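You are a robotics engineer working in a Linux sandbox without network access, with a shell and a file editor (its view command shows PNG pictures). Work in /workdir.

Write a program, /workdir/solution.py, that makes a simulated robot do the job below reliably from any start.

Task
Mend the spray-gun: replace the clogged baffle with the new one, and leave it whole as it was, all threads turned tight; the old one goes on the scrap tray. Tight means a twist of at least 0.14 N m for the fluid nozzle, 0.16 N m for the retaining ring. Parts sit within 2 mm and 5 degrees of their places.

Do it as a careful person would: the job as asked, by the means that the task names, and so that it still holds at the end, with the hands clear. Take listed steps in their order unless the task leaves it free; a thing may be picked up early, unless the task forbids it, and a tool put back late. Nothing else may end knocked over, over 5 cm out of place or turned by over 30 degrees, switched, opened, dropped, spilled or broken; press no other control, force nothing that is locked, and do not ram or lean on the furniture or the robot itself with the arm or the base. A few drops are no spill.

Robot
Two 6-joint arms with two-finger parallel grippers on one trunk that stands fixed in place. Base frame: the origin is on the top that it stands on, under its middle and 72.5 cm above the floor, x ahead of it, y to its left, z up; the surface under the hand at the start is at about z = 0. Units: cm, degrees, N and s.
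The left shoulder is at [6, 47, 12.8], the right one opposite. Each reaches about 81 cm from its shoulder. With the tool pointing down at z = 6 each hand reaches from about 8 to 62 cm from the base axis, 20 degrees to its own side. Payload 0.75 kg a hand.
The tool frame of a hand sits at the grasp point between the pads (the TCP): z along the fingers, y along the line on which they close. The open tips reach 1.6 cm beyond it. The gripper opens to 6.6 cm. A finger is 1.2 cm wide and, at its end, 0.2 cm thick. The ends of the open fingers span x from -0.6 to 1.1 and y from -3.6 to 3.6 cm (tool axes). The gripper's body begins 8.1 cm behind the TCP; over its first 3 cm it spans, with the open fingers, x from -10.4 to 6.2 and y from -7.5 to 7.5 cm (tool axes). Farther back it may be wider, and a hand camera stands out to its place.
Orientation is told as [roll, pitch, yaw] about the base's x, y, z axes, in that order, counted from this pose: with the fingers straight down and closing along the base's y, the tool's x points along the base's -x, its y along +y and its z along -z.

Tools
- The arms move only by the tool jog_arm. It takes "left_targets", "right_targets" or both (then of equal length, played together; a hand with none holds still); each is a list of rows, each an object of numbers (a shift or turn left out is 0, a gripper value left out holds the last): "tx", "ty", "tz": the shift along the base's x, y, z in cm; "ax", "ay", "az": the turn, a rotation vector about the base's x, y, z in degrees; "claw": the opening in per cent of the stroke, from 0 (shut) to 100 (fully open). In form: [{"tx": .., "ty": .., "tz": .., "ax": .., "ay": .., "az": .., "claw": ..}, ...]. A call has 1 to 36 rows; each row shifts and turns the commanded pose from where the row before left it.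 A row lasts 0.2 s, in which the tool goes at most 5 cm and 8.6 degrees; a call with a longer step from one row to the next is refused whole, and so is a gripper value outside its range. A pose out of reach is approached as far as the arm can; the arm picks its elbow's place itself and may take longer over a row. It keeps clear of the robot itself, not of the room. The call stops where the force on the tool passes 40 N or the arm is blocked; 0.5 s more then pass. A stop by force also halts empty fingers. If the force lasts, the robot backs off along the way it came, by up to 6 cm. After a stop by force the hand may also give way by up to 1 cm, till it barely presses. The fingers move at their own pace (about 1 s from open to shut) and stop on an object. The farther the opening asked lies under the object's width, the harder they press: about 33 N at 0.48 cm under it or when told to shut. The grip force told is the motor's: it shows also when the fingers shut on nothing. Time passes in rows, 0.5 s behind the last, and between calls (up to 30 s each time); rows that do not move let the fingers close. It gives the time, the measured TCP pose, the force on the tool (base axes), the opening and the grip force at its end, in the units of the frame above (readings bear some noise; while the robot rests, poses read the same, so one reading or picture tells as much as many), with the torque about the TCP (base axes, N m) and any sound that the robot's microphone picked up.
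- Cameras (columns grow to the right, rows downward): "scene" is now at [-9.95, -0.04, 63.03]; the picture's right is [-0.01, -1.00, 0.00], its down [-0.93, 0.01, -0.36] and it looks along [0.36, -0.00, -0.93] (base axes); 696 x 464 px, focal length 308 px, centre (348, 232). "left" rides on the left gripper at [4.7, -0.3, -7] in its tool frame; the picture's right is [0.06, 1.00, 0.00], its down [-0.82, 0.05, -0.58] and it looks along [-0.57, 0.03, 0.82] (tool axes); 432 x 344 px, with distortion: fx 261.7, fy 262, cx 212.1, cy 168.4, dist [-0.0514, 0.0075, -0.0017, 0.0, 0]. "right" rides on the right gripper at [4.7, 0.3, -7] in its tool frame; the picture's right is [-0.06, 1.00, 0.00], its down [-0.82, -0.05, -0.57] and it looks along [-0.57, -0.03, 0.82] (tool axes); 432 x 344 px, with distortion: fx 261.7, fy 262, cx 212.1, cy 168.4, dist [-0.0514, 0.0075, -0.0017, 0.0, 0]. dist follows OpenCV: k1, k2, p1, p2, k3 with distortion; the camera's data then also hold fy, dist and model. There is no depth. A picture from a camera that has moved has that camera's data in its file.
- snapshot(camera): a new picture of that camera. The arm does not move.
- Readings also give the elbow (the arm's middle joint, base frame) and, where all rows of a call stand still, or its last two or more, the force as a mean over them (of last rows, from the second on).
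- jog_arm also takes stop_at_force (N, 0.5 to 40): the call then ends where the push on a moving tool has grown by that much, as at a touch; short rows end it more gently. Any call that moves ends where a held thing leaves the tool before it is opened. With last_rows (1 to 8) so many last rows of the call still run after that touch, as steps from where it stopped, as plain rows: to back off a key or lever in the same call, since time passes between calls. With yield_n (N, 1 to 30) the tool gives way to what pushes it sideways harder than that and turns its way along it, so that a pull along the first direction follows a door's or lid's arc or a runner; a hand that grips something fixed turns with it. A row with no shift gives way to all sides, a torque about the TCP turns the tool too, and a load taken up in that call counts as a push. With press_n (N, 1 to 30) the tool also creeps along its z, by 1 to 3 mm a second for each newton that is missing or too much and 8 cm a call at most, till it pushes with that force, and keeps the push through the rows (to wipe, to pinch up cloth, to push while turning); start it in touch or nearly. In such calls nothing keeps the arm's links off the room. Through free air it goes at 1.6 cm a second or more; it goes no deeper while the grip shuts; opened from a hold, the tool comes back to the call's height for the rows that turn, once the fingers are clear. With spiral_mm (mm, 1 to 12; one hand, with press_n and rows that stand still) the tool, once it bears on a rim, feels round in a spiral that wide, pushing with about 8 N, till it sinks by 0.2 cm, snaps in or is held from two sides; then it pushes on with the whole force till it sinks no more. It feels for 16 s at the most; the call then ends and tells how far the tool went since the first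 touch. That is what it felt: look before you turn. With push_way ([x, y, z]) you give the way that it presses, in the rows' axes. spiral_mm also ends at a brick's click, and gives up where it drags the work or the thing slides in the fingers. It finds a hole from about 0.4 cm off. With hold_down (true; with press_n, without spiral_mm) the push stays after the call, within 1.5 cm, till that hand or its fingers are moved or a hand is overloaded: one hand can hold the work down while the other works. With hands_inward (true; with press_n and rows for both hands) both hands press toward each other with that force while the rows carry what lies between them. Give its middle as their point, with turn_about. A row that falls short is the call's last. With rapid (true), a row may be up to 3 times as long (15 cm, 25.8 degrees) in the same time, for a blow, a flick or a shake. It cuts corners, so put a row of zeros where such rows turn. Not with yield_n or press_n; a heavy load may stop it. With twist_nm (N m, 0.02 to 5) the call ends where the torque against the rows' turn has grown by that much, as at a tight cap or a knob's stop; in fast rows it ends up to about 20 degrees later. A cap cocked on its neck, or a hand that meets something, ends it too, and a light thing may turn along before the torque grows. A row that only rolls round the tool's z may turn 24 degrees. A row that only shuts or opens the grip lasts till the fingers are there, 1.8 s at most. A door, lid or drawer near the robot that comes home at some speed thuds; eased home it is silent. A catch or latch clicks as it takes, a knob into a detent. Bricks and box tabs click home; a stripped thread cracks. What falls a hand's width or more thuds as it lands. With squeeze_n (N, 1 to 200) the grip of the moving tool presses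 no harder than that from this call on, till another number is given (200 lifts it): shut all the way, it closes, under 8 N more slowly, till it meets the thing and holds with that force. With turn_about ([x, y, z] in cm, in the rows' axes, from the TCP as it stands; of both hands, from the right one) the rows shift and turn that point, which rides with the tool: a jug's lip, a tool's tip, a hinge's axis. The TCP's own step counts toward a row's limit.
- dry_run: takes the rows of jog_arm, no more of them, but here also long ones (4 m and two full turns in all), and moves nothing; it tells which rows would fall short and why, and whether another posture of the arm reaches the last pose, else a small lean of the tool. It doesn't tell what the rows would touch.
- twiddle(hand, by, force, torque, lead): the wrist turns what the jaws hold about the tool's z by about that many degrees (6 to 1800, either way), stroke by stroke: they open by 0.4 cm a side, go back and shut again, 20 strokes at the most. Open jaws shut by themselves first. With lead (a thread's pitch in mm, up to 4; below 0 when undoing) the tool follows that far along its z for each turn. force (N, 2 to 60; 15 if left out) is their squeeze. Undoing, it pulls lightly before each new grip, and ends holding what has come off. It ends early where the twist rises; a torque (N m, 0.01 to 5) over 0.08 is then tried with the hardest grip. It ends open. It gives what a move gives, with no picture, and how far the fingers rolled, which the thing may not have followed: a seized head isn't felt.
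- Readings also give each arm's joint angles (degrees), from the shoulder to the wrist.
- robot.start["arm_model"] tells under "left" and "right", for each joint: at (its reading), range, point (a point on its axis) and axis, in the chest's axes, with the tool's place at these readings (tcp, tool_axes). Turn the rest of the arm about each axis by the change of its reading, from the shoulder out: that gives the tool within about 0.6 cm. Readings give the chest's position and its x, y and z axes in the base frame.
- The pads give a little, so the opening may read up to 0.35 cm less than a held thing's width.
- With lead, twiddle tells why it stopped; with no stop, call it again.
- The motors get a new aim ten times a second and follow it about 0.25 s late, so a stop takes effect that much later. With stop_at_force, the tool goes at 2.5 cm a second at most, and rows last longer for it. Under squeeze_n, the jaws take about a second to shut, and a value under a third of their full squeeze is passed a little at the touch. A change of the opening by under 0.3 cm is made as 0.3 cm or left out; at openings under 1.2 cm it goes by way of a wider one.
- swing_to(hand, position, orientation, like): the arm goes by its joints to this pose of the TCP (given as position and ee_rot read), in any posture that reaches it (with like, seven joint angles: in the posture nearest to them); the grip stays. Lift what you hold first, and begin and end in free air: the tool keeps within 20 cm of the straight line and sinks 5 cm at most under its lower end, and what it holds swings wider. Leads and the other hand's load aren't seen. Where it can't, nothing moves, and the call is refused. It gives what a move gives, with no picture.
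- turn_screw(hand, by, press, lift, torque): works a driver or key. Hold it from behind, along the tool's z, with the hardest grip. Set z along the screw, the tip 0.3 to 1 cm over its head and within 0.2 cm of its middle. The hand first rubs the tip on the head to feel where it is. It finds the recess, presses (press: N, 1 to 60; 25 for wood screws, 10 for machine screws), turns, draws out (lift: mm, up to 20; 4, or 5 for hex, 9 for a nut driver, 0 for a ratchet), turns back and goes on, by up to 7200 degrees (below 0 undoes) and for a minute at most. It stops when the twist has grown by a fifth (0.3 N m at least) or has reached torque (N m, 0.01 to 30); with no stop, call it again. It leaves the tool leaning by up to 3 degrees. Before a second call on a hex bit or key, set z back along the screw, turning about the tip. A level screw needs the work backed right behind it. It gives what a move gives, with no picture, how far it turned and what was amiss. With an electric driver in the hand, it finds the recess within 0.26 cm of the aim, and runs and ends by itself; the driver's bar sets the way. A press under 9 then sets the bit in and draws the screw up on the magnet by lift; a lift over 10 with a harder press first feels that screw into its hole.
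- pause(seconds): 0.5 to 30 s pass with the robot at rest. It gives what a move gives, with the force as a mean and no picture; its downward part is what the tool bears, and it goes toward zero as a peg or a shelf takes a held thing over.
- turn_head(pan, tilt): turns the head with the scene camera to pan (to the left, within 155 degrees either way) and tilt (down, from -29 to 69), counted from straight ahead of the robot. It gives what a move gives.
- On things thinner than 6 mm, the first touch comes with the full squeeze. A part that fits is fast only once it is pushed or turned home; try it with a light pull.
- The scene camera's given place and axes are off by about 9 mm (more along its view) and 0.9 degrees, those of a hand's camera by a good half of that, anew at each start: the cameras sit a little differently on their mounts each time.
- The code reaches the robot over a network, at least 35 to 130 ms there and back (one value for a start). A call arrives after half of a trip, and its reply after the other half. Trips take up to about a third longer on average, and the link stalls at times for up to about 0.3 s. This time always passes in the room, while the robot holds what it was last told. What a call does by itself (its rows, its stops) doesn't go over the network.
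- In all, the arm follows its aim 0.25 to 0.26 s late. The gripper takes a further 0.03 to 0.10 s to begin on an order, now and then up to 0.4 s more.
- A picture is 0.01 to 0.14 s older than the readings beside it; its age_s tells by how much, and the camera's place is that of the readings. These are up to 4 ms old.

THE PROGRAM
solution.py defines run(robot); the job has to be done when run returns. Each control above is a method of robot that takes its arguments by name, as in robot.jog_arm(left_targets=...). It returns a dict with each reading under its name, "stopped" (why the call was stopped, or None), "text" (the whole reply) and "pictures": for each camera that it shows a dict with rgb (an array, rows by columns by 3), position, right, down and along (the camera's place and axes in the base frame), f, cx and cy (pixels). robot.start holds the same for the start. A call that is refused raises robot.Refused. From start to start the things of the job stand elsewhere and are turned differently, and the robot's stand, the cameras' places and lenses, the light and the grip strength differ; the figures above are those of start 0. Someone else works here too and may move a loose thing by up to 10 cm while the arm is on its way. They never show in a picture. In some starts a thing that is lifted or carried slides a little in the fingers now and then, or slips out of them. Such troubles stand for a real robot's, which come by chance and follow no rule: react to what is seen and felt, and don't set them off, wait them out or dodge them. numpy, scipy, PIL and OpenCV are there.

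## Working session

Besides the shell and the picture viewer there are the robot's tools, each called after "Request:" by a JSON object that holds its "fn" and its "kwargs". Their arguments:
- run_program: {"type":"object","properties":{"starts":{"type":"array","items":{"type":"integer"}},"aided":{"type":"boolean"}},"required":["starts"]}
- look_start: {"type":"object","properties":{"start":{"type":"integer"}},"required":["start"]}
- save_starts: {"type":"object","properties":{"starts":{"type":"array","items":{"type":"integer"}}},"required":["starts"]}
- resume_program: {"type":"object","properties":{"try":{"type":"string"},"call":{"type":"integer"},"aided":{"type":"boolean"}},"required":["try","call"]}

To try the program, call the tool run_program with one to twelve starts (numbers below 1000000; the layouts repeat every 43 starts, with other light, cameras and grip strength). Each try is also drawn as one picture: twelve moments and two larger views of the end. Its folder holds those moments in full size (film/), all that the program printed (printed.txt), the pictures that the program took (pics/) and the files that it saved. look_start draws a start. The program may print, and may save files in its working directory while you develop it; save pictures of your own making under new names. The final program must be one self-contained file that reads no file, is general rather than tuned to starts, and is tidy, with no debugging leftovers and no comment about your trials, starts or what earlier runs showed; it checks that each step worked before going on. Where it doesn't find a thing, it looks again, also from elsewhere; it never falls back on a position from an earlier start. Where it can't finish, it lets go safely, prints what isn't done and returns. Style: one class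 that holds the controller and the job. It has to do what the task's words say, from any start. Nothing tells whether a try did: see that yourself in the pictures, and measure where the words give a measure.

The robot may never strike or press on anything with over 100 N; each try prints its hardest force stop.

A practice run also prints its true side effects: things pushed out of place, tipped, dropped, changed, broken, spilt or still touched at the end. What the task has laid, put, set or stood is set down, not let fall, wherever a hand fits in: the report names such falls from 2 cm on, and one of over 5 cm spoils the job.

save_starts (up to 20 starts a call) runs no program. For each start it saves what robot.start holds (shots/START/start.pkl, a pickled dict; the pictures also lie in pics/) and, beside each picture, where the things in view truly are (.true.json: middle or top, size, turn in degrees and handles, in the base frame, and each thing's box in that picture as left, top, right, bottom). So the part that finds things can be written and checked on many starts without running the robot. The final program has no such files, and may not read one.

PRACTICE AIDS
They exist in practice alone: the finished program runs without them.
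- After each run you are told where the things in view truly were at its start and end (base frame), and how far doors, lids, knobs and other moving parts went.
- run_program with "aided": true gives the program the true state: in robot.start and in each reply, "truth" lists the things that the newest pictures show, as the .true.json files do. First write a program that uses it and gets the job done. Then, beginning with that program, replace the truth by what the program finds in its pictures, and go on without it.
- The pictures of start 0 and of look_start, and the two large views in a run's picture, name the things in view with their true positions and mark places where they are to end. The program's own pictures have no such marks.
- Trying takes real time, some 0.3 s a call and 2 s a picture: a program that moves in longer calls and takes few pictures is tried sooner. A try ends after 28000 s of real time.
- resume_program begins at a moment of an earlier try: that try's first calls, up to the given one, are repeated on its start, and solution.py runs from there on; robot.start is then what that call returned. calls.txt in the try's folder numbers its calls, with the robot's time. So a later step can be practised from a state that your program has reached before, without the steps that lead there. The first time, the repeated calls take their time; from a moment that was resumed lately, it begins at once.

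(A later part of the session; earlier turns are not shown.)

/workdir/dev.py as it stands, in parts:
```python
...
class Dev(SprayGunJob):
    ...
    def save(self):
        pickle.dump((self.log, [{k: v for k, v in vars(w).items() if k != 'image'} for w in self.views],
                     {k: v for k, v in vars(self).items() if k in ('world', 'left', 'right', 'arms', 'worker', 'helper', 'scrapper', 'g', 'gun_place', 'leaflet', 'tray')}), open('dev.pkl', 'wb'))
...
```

View /workdir/tmp/ends034.png

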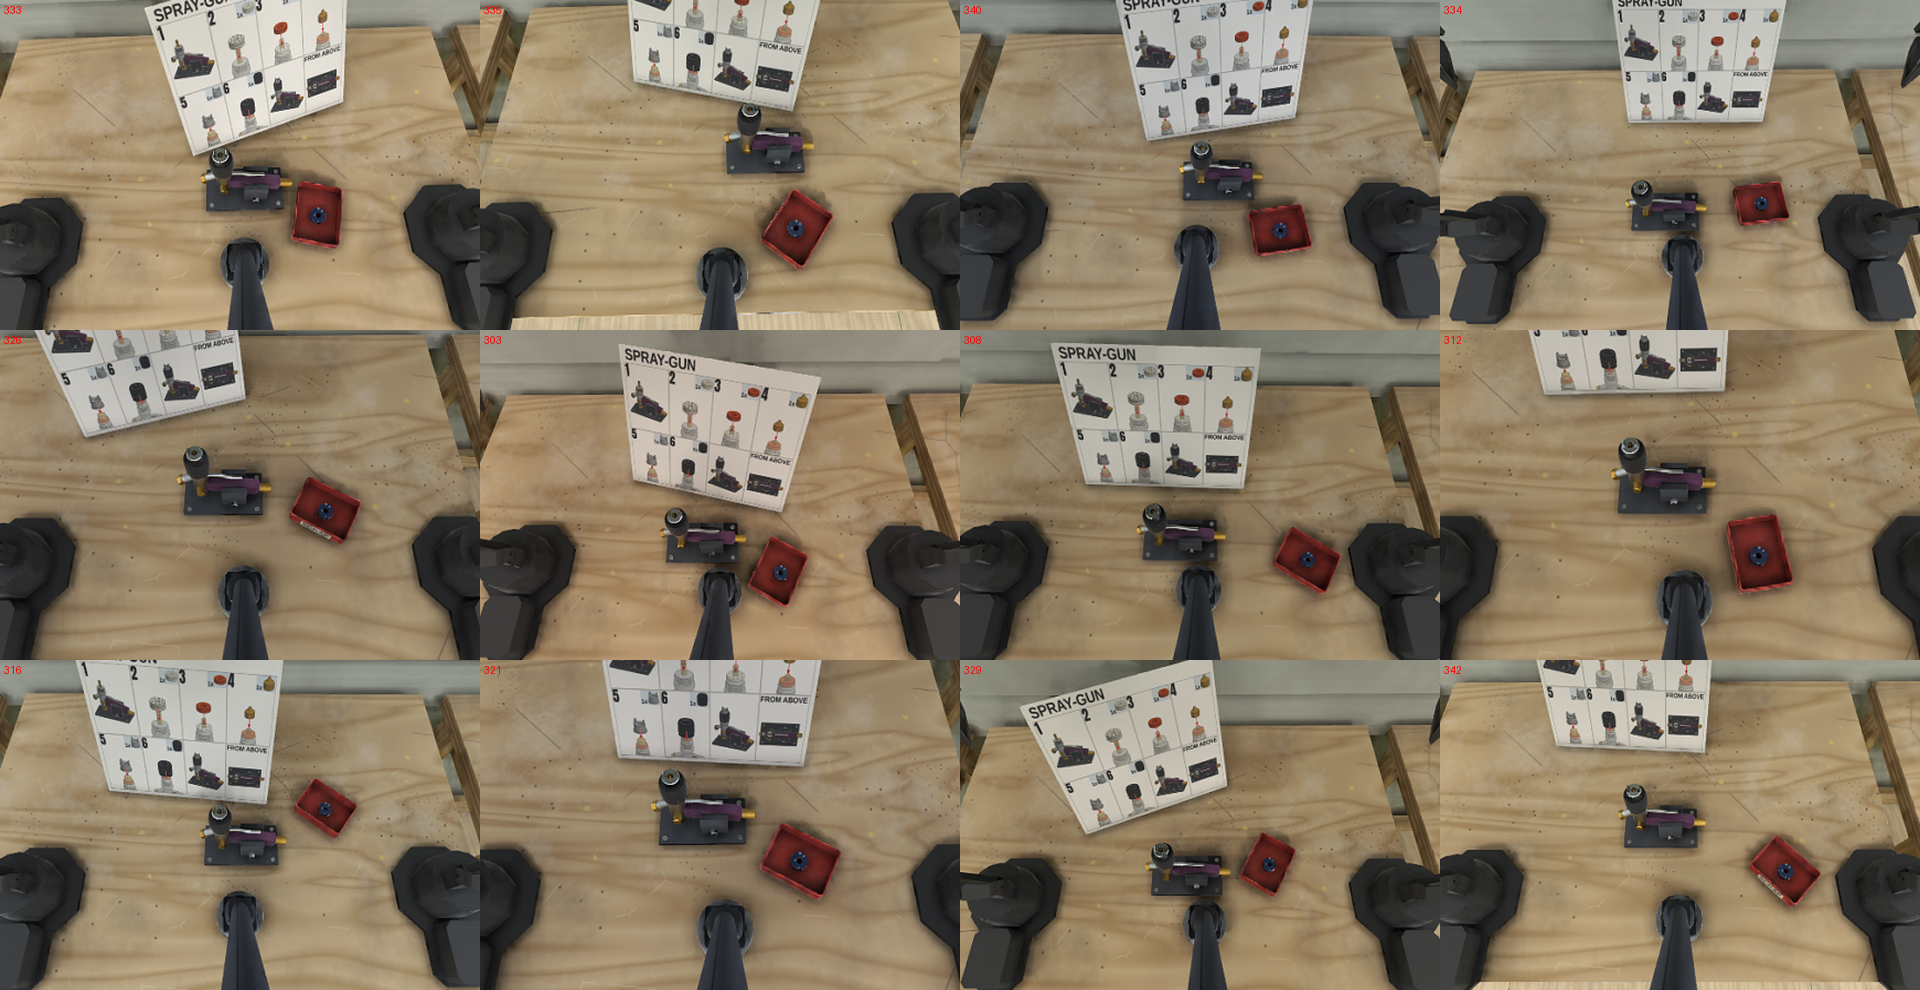

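Request:
{"fn": "run_program", "kwargs": {"starts": [4301,4304,4309,4313,4318,4322,4326,4331,4335,4336,4337,4342]}}

```text
start 4301: the program ran to its end; ended at 946 s after 644 calls; force stops 0; side effects: none; picture: runs/035_start4301/film.png
truly, at the start (base frame, cm): new baffle middle [21.4, -4.4, 0.6], turned -42.0 degrees; air cap middle [12.0, 4.0, 15.3], turned -90.0 degrees; retaining ring middle [12.0, 4.0, 12.7], turned -90.0 degrees; scrap tray middle [4.2, -21.0, 1.4], turned -138.0 degrees; leaflet middle [40.6, -0.7, 13.3], turned -85.0 degrees
truly, at the end (base frame, cm): air cap middle [12.0, 4.0, 15.3], turned -89.0 degrees; fluid nozzle middle [12.0, 4.0, 14.9], turned 110.0 degrees; retaining ring middle [12.0, 4.0, 12.7], turned 90.0 degrees; clogged baffle middle [4.2, -21.1, 1.0], turned -109.0 degrees; scrap tray middle [4.2, -21.0, 1.4], turned -138.0 degrees
The fluid nozzle is tight: the wrist reads 0.36 N m.
The retaining ring is tight: the wrist reads 0.49 N m.
The gun is whole again, and the clogged baffle lies on the scrap tray.

start 4304: the program ran to its end; ended at 897 s after 619 calls; force stops 0; side effects: none; picture: runs/035_start4304/film.png
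truly, at the start (base frame, cm): new baffle middle [15.2, 19.6, 0.6], turned 141.0 degrees; air cap middle [22.0, 9.0, 15.3], turned -90.0 degrees; retaining ring middle [22.0, 9.0, 12.7], turned -90.0 degrees; scrap tray middle [23.3, -20.7, 1.4], turned -59.0 degrees; leaflet middle [51.1, -2.6, 13.3], turned -102.0 degrees
truly, at the end (base frame, cm): air cap middle [22.0, 9.0, 15.3], turned -90.0 degrees; fluid nozzle middle [22.0, 9.0, 14.9], turned 124.0 degrees; retaining ring middle [22.0, 9.0, 12.7], turned 105.0 degrees; clogged baffle middle [22.9, -20.8, 1.0], turned -109.0 degrees; scrap tray middle [23.3, -20.7, 1.4], turned -59.0 degrees
The fluid nozzle is tight: the wrist reads 0.32 N m.
The retaining ring is tight: the wrist reads 0.55 N m.
The gun is whole again, and the clogged baffle lies on the scrap tray.

start 4309: the program ran to its end; ended at 937 s after 643 calls; force stops 0; side effects: none; picture: runs/035_start4309/film.png
truly, at the start (base frame, cm): new baffle middle [28.3, 25.6, 0.6], turned 179.0 degrees; air cap middle [12.0, 9.0, 15.3], turned -90.0 degrees; retaining ring middle [12.0, 9.0, 12.7], turned -90.0 degrees; scrap tray middle [23.3, -19.9, 1.4], turned 1.0 degrees; leaflet middle [45.8, 3.6, 13.3], turned -94.0 degrees
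truly, at the end (base frame, cm): air cap middle [12.0, 9.0, 15.3], turned -92.0 degrees; fluid nozzle middle [12.0, 9.0, 14.9], turned 124.0 degrees; retaining ring middle [12.0, 9.0, 12.7], turned 90.0 degrees; clogged baffle middle [22.9, -20.0, 1.0], turned -105.0 degrees; scrap tray middle [23.3, -19.9, 1.4], turned 1.0 degrees
The fluid nozzle is tight: the wrist reads 0.33 N m.
The retaining ring is tight: the wrist reads 0.77 N m.
The gun is whole again, and the clogged baffle lies on the scrap tray.

start 4313: the program ran to its end; ended at 918 s after 635 calls; force stops 0; side effects: none; picture: runs/035_start4313/film.png
truly, at the start (base frame, cm): new baffle middle [23.1, 16.9, 0.6], turned 180.0 degrees; air cap middle [22.0, 4.0, 15.3], turned -90.0 degrees; retaining ring middle [22.0, 4.0, 12.7], turned -90.0 degrees; scrap tray middle [10.9, -20.6, 1.4], turned 144.0 degrees; leaflet middle [45.2, -3.0, 13.3], turned -95.0 degrees
truly, at the end (base frame, cm): air cap middle [22.0, 4.0, 15.3], turned -89.0 degrees; fluid nozzle middle [22.0, 4.0, 14.9], turned 123.0 degrees; retaining ring middle [22.0, 4.0, 12.7], turned 90.0 degrees; clogged baffle middle [10.7, -20.7, 1.0], turned -108.0 degrees; scrap tray middle [10.9, -20.5, 1.4], turned 144.0 degrees
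The fluid nozzle is tight: the wrist reads 0.31 N m.
The retaining ring is tight: the wrist reads 0.50 N m.
The gun is whole again, and the clogged baffle lies on the scrap tray.

start 4318: the program ran to its end; ended at 961 s after 659 calls; force stops 0; side effects: none; picture: runs/035_start4318/film.png
truly, at the start (base frame, cm): new baffle middle [33.5, 13.2, 0.6], turned 95.0 degrees; air cap middle [27.0, 4.0, 15.3], turned -90.0 degrees; fluid nozzle middle [27.0, 4.0, 14.8], turned -90.0 degrees; retaining ring middle [27.0, 4.0, 12.7], turned -90.0 degrees; scrap tray middle [34.5, -20.8, 1.4], turned 142.0 degrees; leaflet middle [58.4, 12.3, 13.3], turned -81.0 degrees
truly, at the end (base frame, cm): air cap middle [27.0, 4.0, 15.3], turned -90.0 degrees; fluid nozzle middle [27.0, 4.0, 14.9], turned 123.0 degrees; retaining ring middle [27.0, 4.0, 12.7], turned 88.0 degrees; clogged baffle middle [34.5, -20.9, 1.0], turned -109.0 degrees; scrap tray middle [34.7, -20.6, 1.4], turned 142.0 degrees
The fluid nozzle is tight: the wrist reads 0.31 N m.
The retaining ring is tight: the wrist reads 0.65 N m.
The gun is whole again, and the clogged baffle lies on the scrap tray.

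start 4322: the program ran to its end; ended at 915 s after 649 calls; force stops 0; side effects: none; picture: runs/035_start4322/film.png
truly, at the start (base frame, cm): new baffle middle [7.1, 7.1, 0.6], turned 23.0 degrees; air cap middle [22.0, 9.0, 15.3], turned -90.0 degrees; fluid nozzle middle [22.0, 9.0, 14.8], turned -90.0 degrees; retaining ring middle [22.0, 9.0, 12.7], turned -90.0 degrees; scrap tray middle [17.3, -17.9, 1.4], turned 98.0 degrees; leaflet middle [55.3, 18.3, 13.3], turned -99.0 degrees
truly, at the end (base frame, cm): air cap middle [22.0, 9.0, 15.3], turned -89.0 degrees; fluid nozzle middle [22.0, 9.0, 14.9], turned 108.0 degrees; retaining ring middle [22.0, 9.0, 12.7], turned 89.0 degrees; clogged baffle middle [17.1, -18.2, 1.0], turned -108.0 degrees; scrap tray middle [17.3, -17.8, 1.4], turned 98.0 degrees; leaflet middle [55.3, 18.3, 13.3], turned -99.0 degrees
The fluid nozzle is tight: the wrist reads 0.30 N m.
The retaining ring is tight: the wrist reads 0.78 N m.
The gun is whole again, and the clogged baffle lies on the scrap tray.

start 4326: the program ran to its end; ended at 905 s after 625 calls; force stops 0; side effects: none; picture: runs/035_start4326/film.png
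truly, at the start (base frame, cm): new baffle middle [12.7, 18.7, 0.6], turned 144.0 degrees; air cap middle [22.0, 9.0, 15.3], turned -90.0 degrees; retaining ring middle [22.0, 9.0, 12.7], turned -90.0 degrees; scrap tray middle [15.5, -17.4, 1.4], turned -122.0 degrees; leaflet middle [51.5, 3.3, 13.3], turned -83.0 degrees
truly, at the end (base frame, cm): air cap middle [22.0, 9.0, 15.3], turned -90.0 degrees; fluid nozzle middle [22.0, 9.0, 14.8], turned 123.0 degrees; retaining ring middle [22.0, 9.0, 12.7], turned 105.0 degrees; clogged baffle middle [15.2, -17.8, 1.0], turned -108.0 degrees; scrap tray middle [15.6, -17.2, 1.4], turned -122.0 degrees
The fluid nozzle is tight: the wrist reads 0.33 N m.
The retaining ring is tight: the wrist reads 0.65 N m.
The gun is whole again, and the clogged baffle lies on the scrap tray.

start 4331: the program ran to its end; ended at 901 s after 616 calls; force stops 0; side effects: none; picture: runs/035_start4331/film.png
truly, at the start (base frame, cm): new baffle middle [13.4, 27.7, 0.6], turned -95.0 degrees; air cap middle [12.0, 9.0, 15.3], turned -90.0 degrees; retaining ring middle [12.0, 9.0, 12.7], turned -90.0 degrees; scrap tray middle [7.0, -26.0, 1.4], turned -17.0 degrees; leaflet middle [40.8, 4.1, 13.3], turned -100.0 degrees
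truly, at the end (base frame, cm): air cap middle [12.0, 9.0, 15.3], turned -91.0 degrees; fluid nozzle middle [12.0, 9.0, 14.8], turned 109.0 degrees; retaining ring middle [12.0, 9.0, 12.7], turned 91.0 degrees; clogged baffle middle [6.5, -26.0, 1.0], turned -107.0 degrees; scrap tray middle [7.0, -26.0, 1.4], turned -17.0 degrees
The fluid nozzle is tight: the wrist reads 0.35 N m.
The retaining ring is tight: the wrist reads 0.46 N m.
The gun is whole again, and the clogged baffle lies on the scrap tray.

start 4335: the program ran to its end; ended at 898 s after 637 calls; force stops 0; side effects: none; picture: runs/035_start4335/film.png
truly, at the start (base frame, cm): new baffle middle [2.0, 23.0, 0.6], turned 161.0 degrees; air cap middle [17.0, 9.0, 15.3], turned -90.0 degrees; retaining ring middle [17.0, 9.0, 12.7], turned -90.0 degrees; scrap tray middle [23.1, -11.1, 1.4], turned 47.0 degrees; leaflet middle [49.7, 19.5, 13.3], turned -84.0 degrees
truly, at the end (base frame, cm): air cap middle [17.0, 9.0, 15.3], turned -89.0 degrees; fluid nozzle middle [17.0, 9.0, 14.8], turned 123.0 degrees; retaining ring middle [17.0, 9.0, 12.7], turned 88.0 degrees; clogged baffle middle [23.1, -11.1, 1.0], turned -108.0 degrees; scrap tray middle [23.1, -11.1, 1.4], turned 47.0 degrees; leaflet middle [49.7, 19.5, 13.3], turned -84.0 degrees
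The fluid nozzle is tight: the wrist reads 0.36 N m.
The retaining ring is tight: the wrist reads 0.73 N m.
The gun is whole again, and the clogged baffle lies on the scrap tray.

start 4336: the program ran to its end; ended at 918 s after 646 calls; force stops 0; side effects: none; picture: runs/035_start4336/film.png
truly, at the start (base frame, cm): new baffle middle [3.4, 22.0, 0.6], turned 123.0 degrees; air cap middle [12.0, 9.0, 15.3], turned -90.0 degrees; retaining ring middle [12.0, 9.0, 12.7], turned -90.0 degrees; scrap tray middle [18.6, -24.0, 1.4], turned 164.0 degrees; leaflet middle [42.9, 10.4, 13.3], turned -81.0 degrees
truly, at the end (base frame, cm): air cap middle [12.0, 9.0, 15.3], turned -90.0 degrees; fluid nozzle middle [12.0, 9.0, 14.9], turned 124.0 degrees; retaining ring middle [12.0, 9.0, 12.7], turned 91.0 degrees; clogged baffle middle [18.5, -24.2, 1.0], turned -110.0 degrees; scrap tray middle [18.6, -24.0, 1.4], turned 164.0 degrees; leaflet middle [42.9, 10.4, 13.3], turned -81.0 degrees
The fluid nozzle is tight: the wrist reads 0.34 N m.
The retaining ring is tight: the wrist reads 0.64 N m.
The gun is whole again, and the clogged baffle lies on the scrap tray.

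start 4337: the program ran to its end; ended at 907 s after 594 calls; force stops 0; side effects: none; picture: runs/035_start4337/film.png
truly, at the start (base frame, cm): new baffle middle [10.3, 14.6, 0.6], turned 76.0 degrees; air cap middle [22.0, 9.0, 15.3], turned -90.0 degrees; retaining ring middle [22.0, 9.0, 12.7], turned -90.0 degrees; scrap tray middle [10.4, -16.7, 1.4], turned 40.0 degrees; leaflet middle [43.2, 8.6, 13.3], turned -101.0 degrees
truly, at the end (base frame, cm): air cap middle [22.0, 9.0, 15.3], turned -91.0 degrees; fluid nozzle middle [22.0, 9.0, 14.8], turned 123.0 degrees; retaining ring middle [22.0, 9.0, 12.7], turned 105.0 degrees; clogged baffle middle [10.7, -17.5, 1.0], turned -107.0 degrees; scrap tray middle [10.6, -17.0, 1.4], turned 40.0 degrees
The fluid nozzle is tight: the wrist reads 0.36 N m.
The retaining ring is tight: the wrist reads 0.66 N m.
The gun is whole again, and the clogged baffle lies on the scrap tray.

start 4342: the program ran to its end; ended at 905 s after 625 calls; force stops 0; side effects: none; picture: runs/035_start4342/film.png
truly, at the start (base frame, cm): new baffle middle [18.5, 24.3, 0.6], turned -52.0 degrees; air cap middle [27.0, 9.0, 15.3], turned -90.0 degrees; fluid nozzle middle [27.0, 9.0, 14.8], turned -90.0 degrees; retaining ring middle [27.0, 9.0, 12.7], turned -90.0 degrees; scrap tray middle [20.1, -24.2, 1.4], turned 91.0 degrees; leaflet middle [51.5, 15.8, 13.3], turned -74.0 degrees
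truly, at the end (base frame, cm): air cap middle [27.0, 9.0, 15.3], turned -89.0 degrees; fluid nozzle middle [27.0, 9.0, 14.8], turned 108.0 degrees; retaining ring middle [27.0, 9.0, 12.7], turned 105.0 degrees; clogged baffle middle [20.3, -24.3, 1.0], turned -108.0 degrees; scrap tray middle [20.1, -24.0, 1.4], turned 91.0 degrees; leaflet middle [51.5, 15.8, 13.3], turned -74.0 degrees
The fluid nozzle is tight: the wrist reads 0.32 N m.
The retaining ring is tight: the wrist reads 0.58 N m.
The gun is whole again, and the clogged baffle lies on the scrap tray.
```

```bash
cd /workdir && python3 - <<'E'
import glob
from PIL import Image, ImageDraw
S=[4301,4304,4309,4313,4318,4322,4326,4331,4335,4336,4337,4342]
W,H=480,330
M=Image.new('RGB',(W*4,H*3))
for i,s in enumerate(S):
    f=sorted(glob.glob('runs/035_start%d/film/11_*.png'%s))[0]
    im=Image.open(f).convert('RGB'); w,h=im.size
    im=im.crop((int(w*.16),int(h*.08),int(w*.84),int(h*.78))).resize((W,H),Image.LANCZOS)
    ImageDraw.Draw(im).text((4,4),str(s),fill=(255,0,0))
    M.paste(im,(i%4*W,i//4*H))
M.save('tmp/ends035.png')
E
cmp solution.py runs/035_start4342/solution.py && cmp solution.py runs/034_start333/solution.py && echo same
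cat runs/03[45]_start*/printed.txt | cut -c1-28 | sort | uniq -c
for p in nozzle ring; do grep -h "$p is tight" runs/03[45]_start*/printed.txt | awk '{print $(NF-2)}' | sort -n | sed -n '1p;$p' | xargs echo $p; done
grep -n "^class \|^def \|^import \|^from " solution.py; grep -n "#" solution.py; awk 'length>120' solution.py | wc -l
```

```text
same
     24 The fluid nozzle is tight: t
     24 The gun is whole again, and 
     24 The retaining ring is tight:
nozzle 0.30 0.36
ring 0.40 0.78
1:from contextlib import suppress
2:from types import SimpleNamespace as Record
4:import cv2
5:import numpy as np
6:from numpy.linalg import inv, norm, solve
7:from scipy.spatial.transform import Rotation
62:class SprayGunJob:
1472:def run(robot):
14:# For each joint, in degrees: how far friction and weight hold it back, and how widely it settles.
19:# How far the tool's true pose strays from its calibration: from place to place, and from picture to picture.
23:# Pictures are balanced on the wooden top and split into lightness, redness and yellowness.
27:# How these three change on leaving a solid across its outline.
37:# seat, entry: the height of a part's foot when it is home, and where it first meets the gun.
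38:# grasp: the height of the TCP over that foot. colour: lightness, and redness and yellowness for each lightness.
39:# tilts: how it can come to rest after a fall. waist: where on its axis it is taken then.
86:    # geometry
126:    # shapes
208:    # arms
382:    # seeing
605:    # the table
793:    # room to move
943:    # handling
1091:    # work on the gun
1343:    # the job
0
```

View /workdir/tmp/ends035.png

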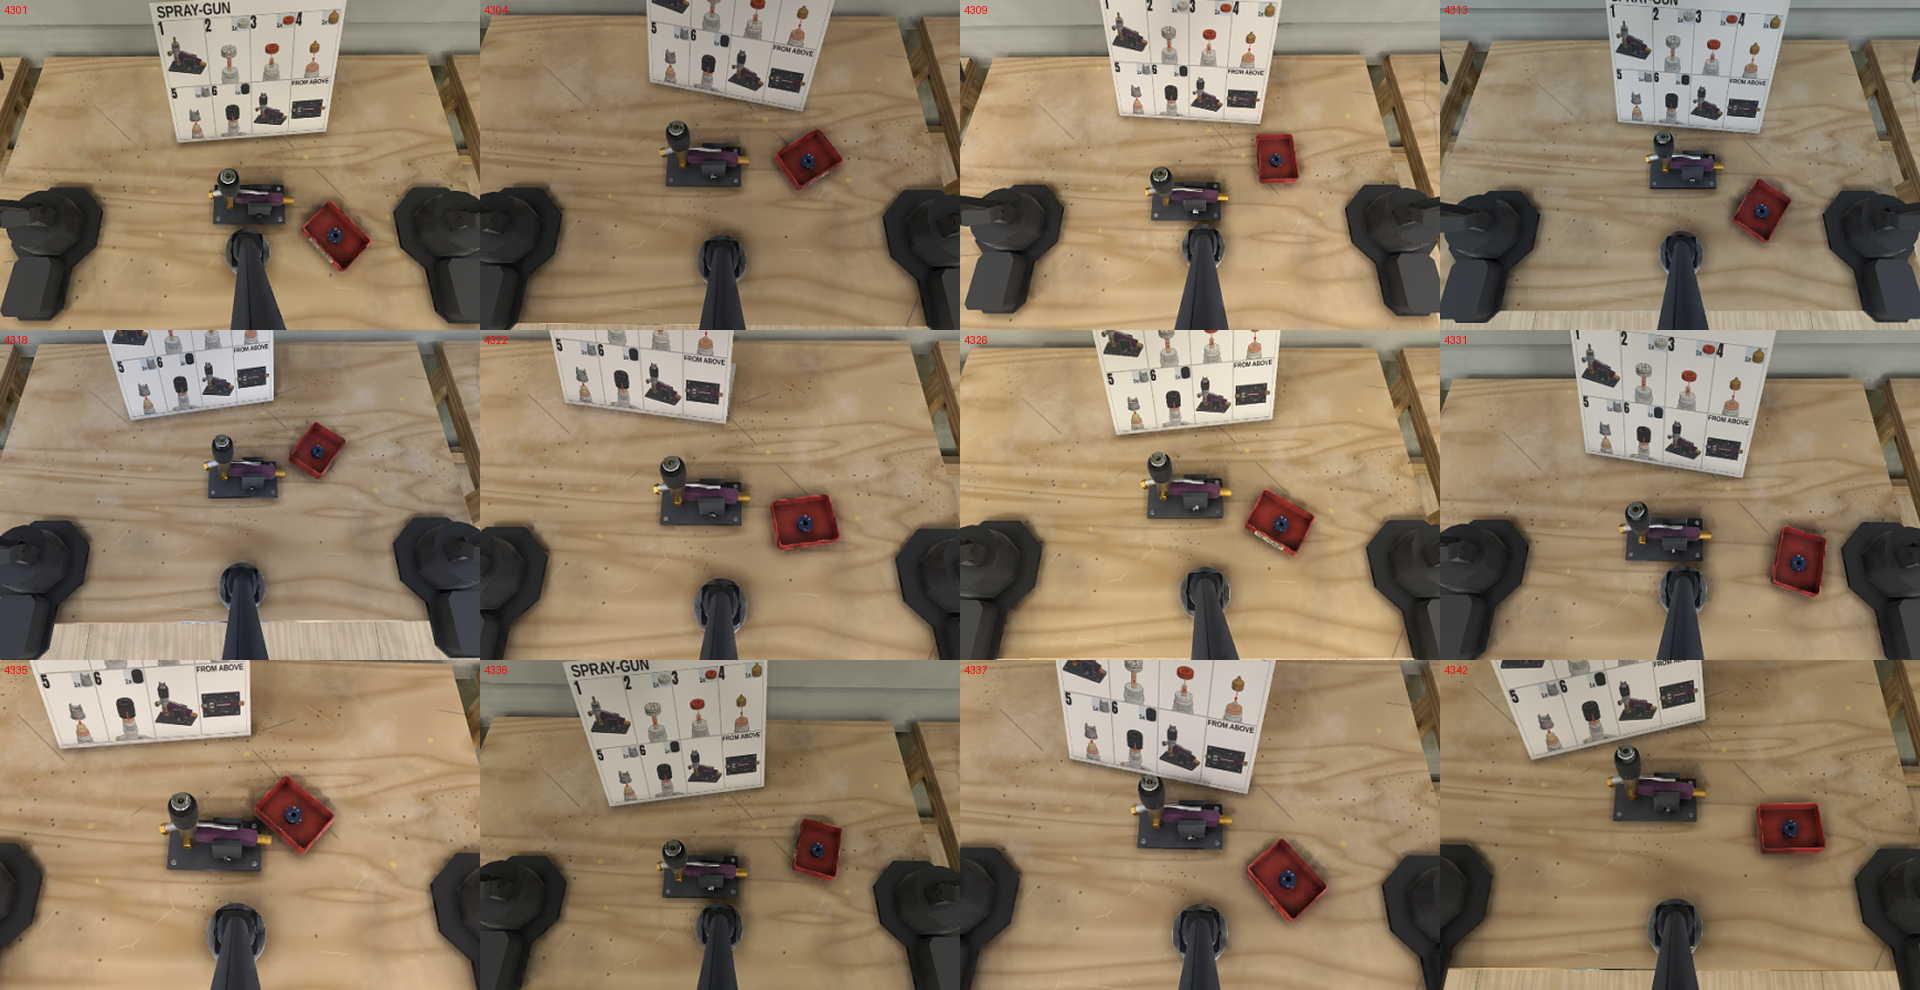

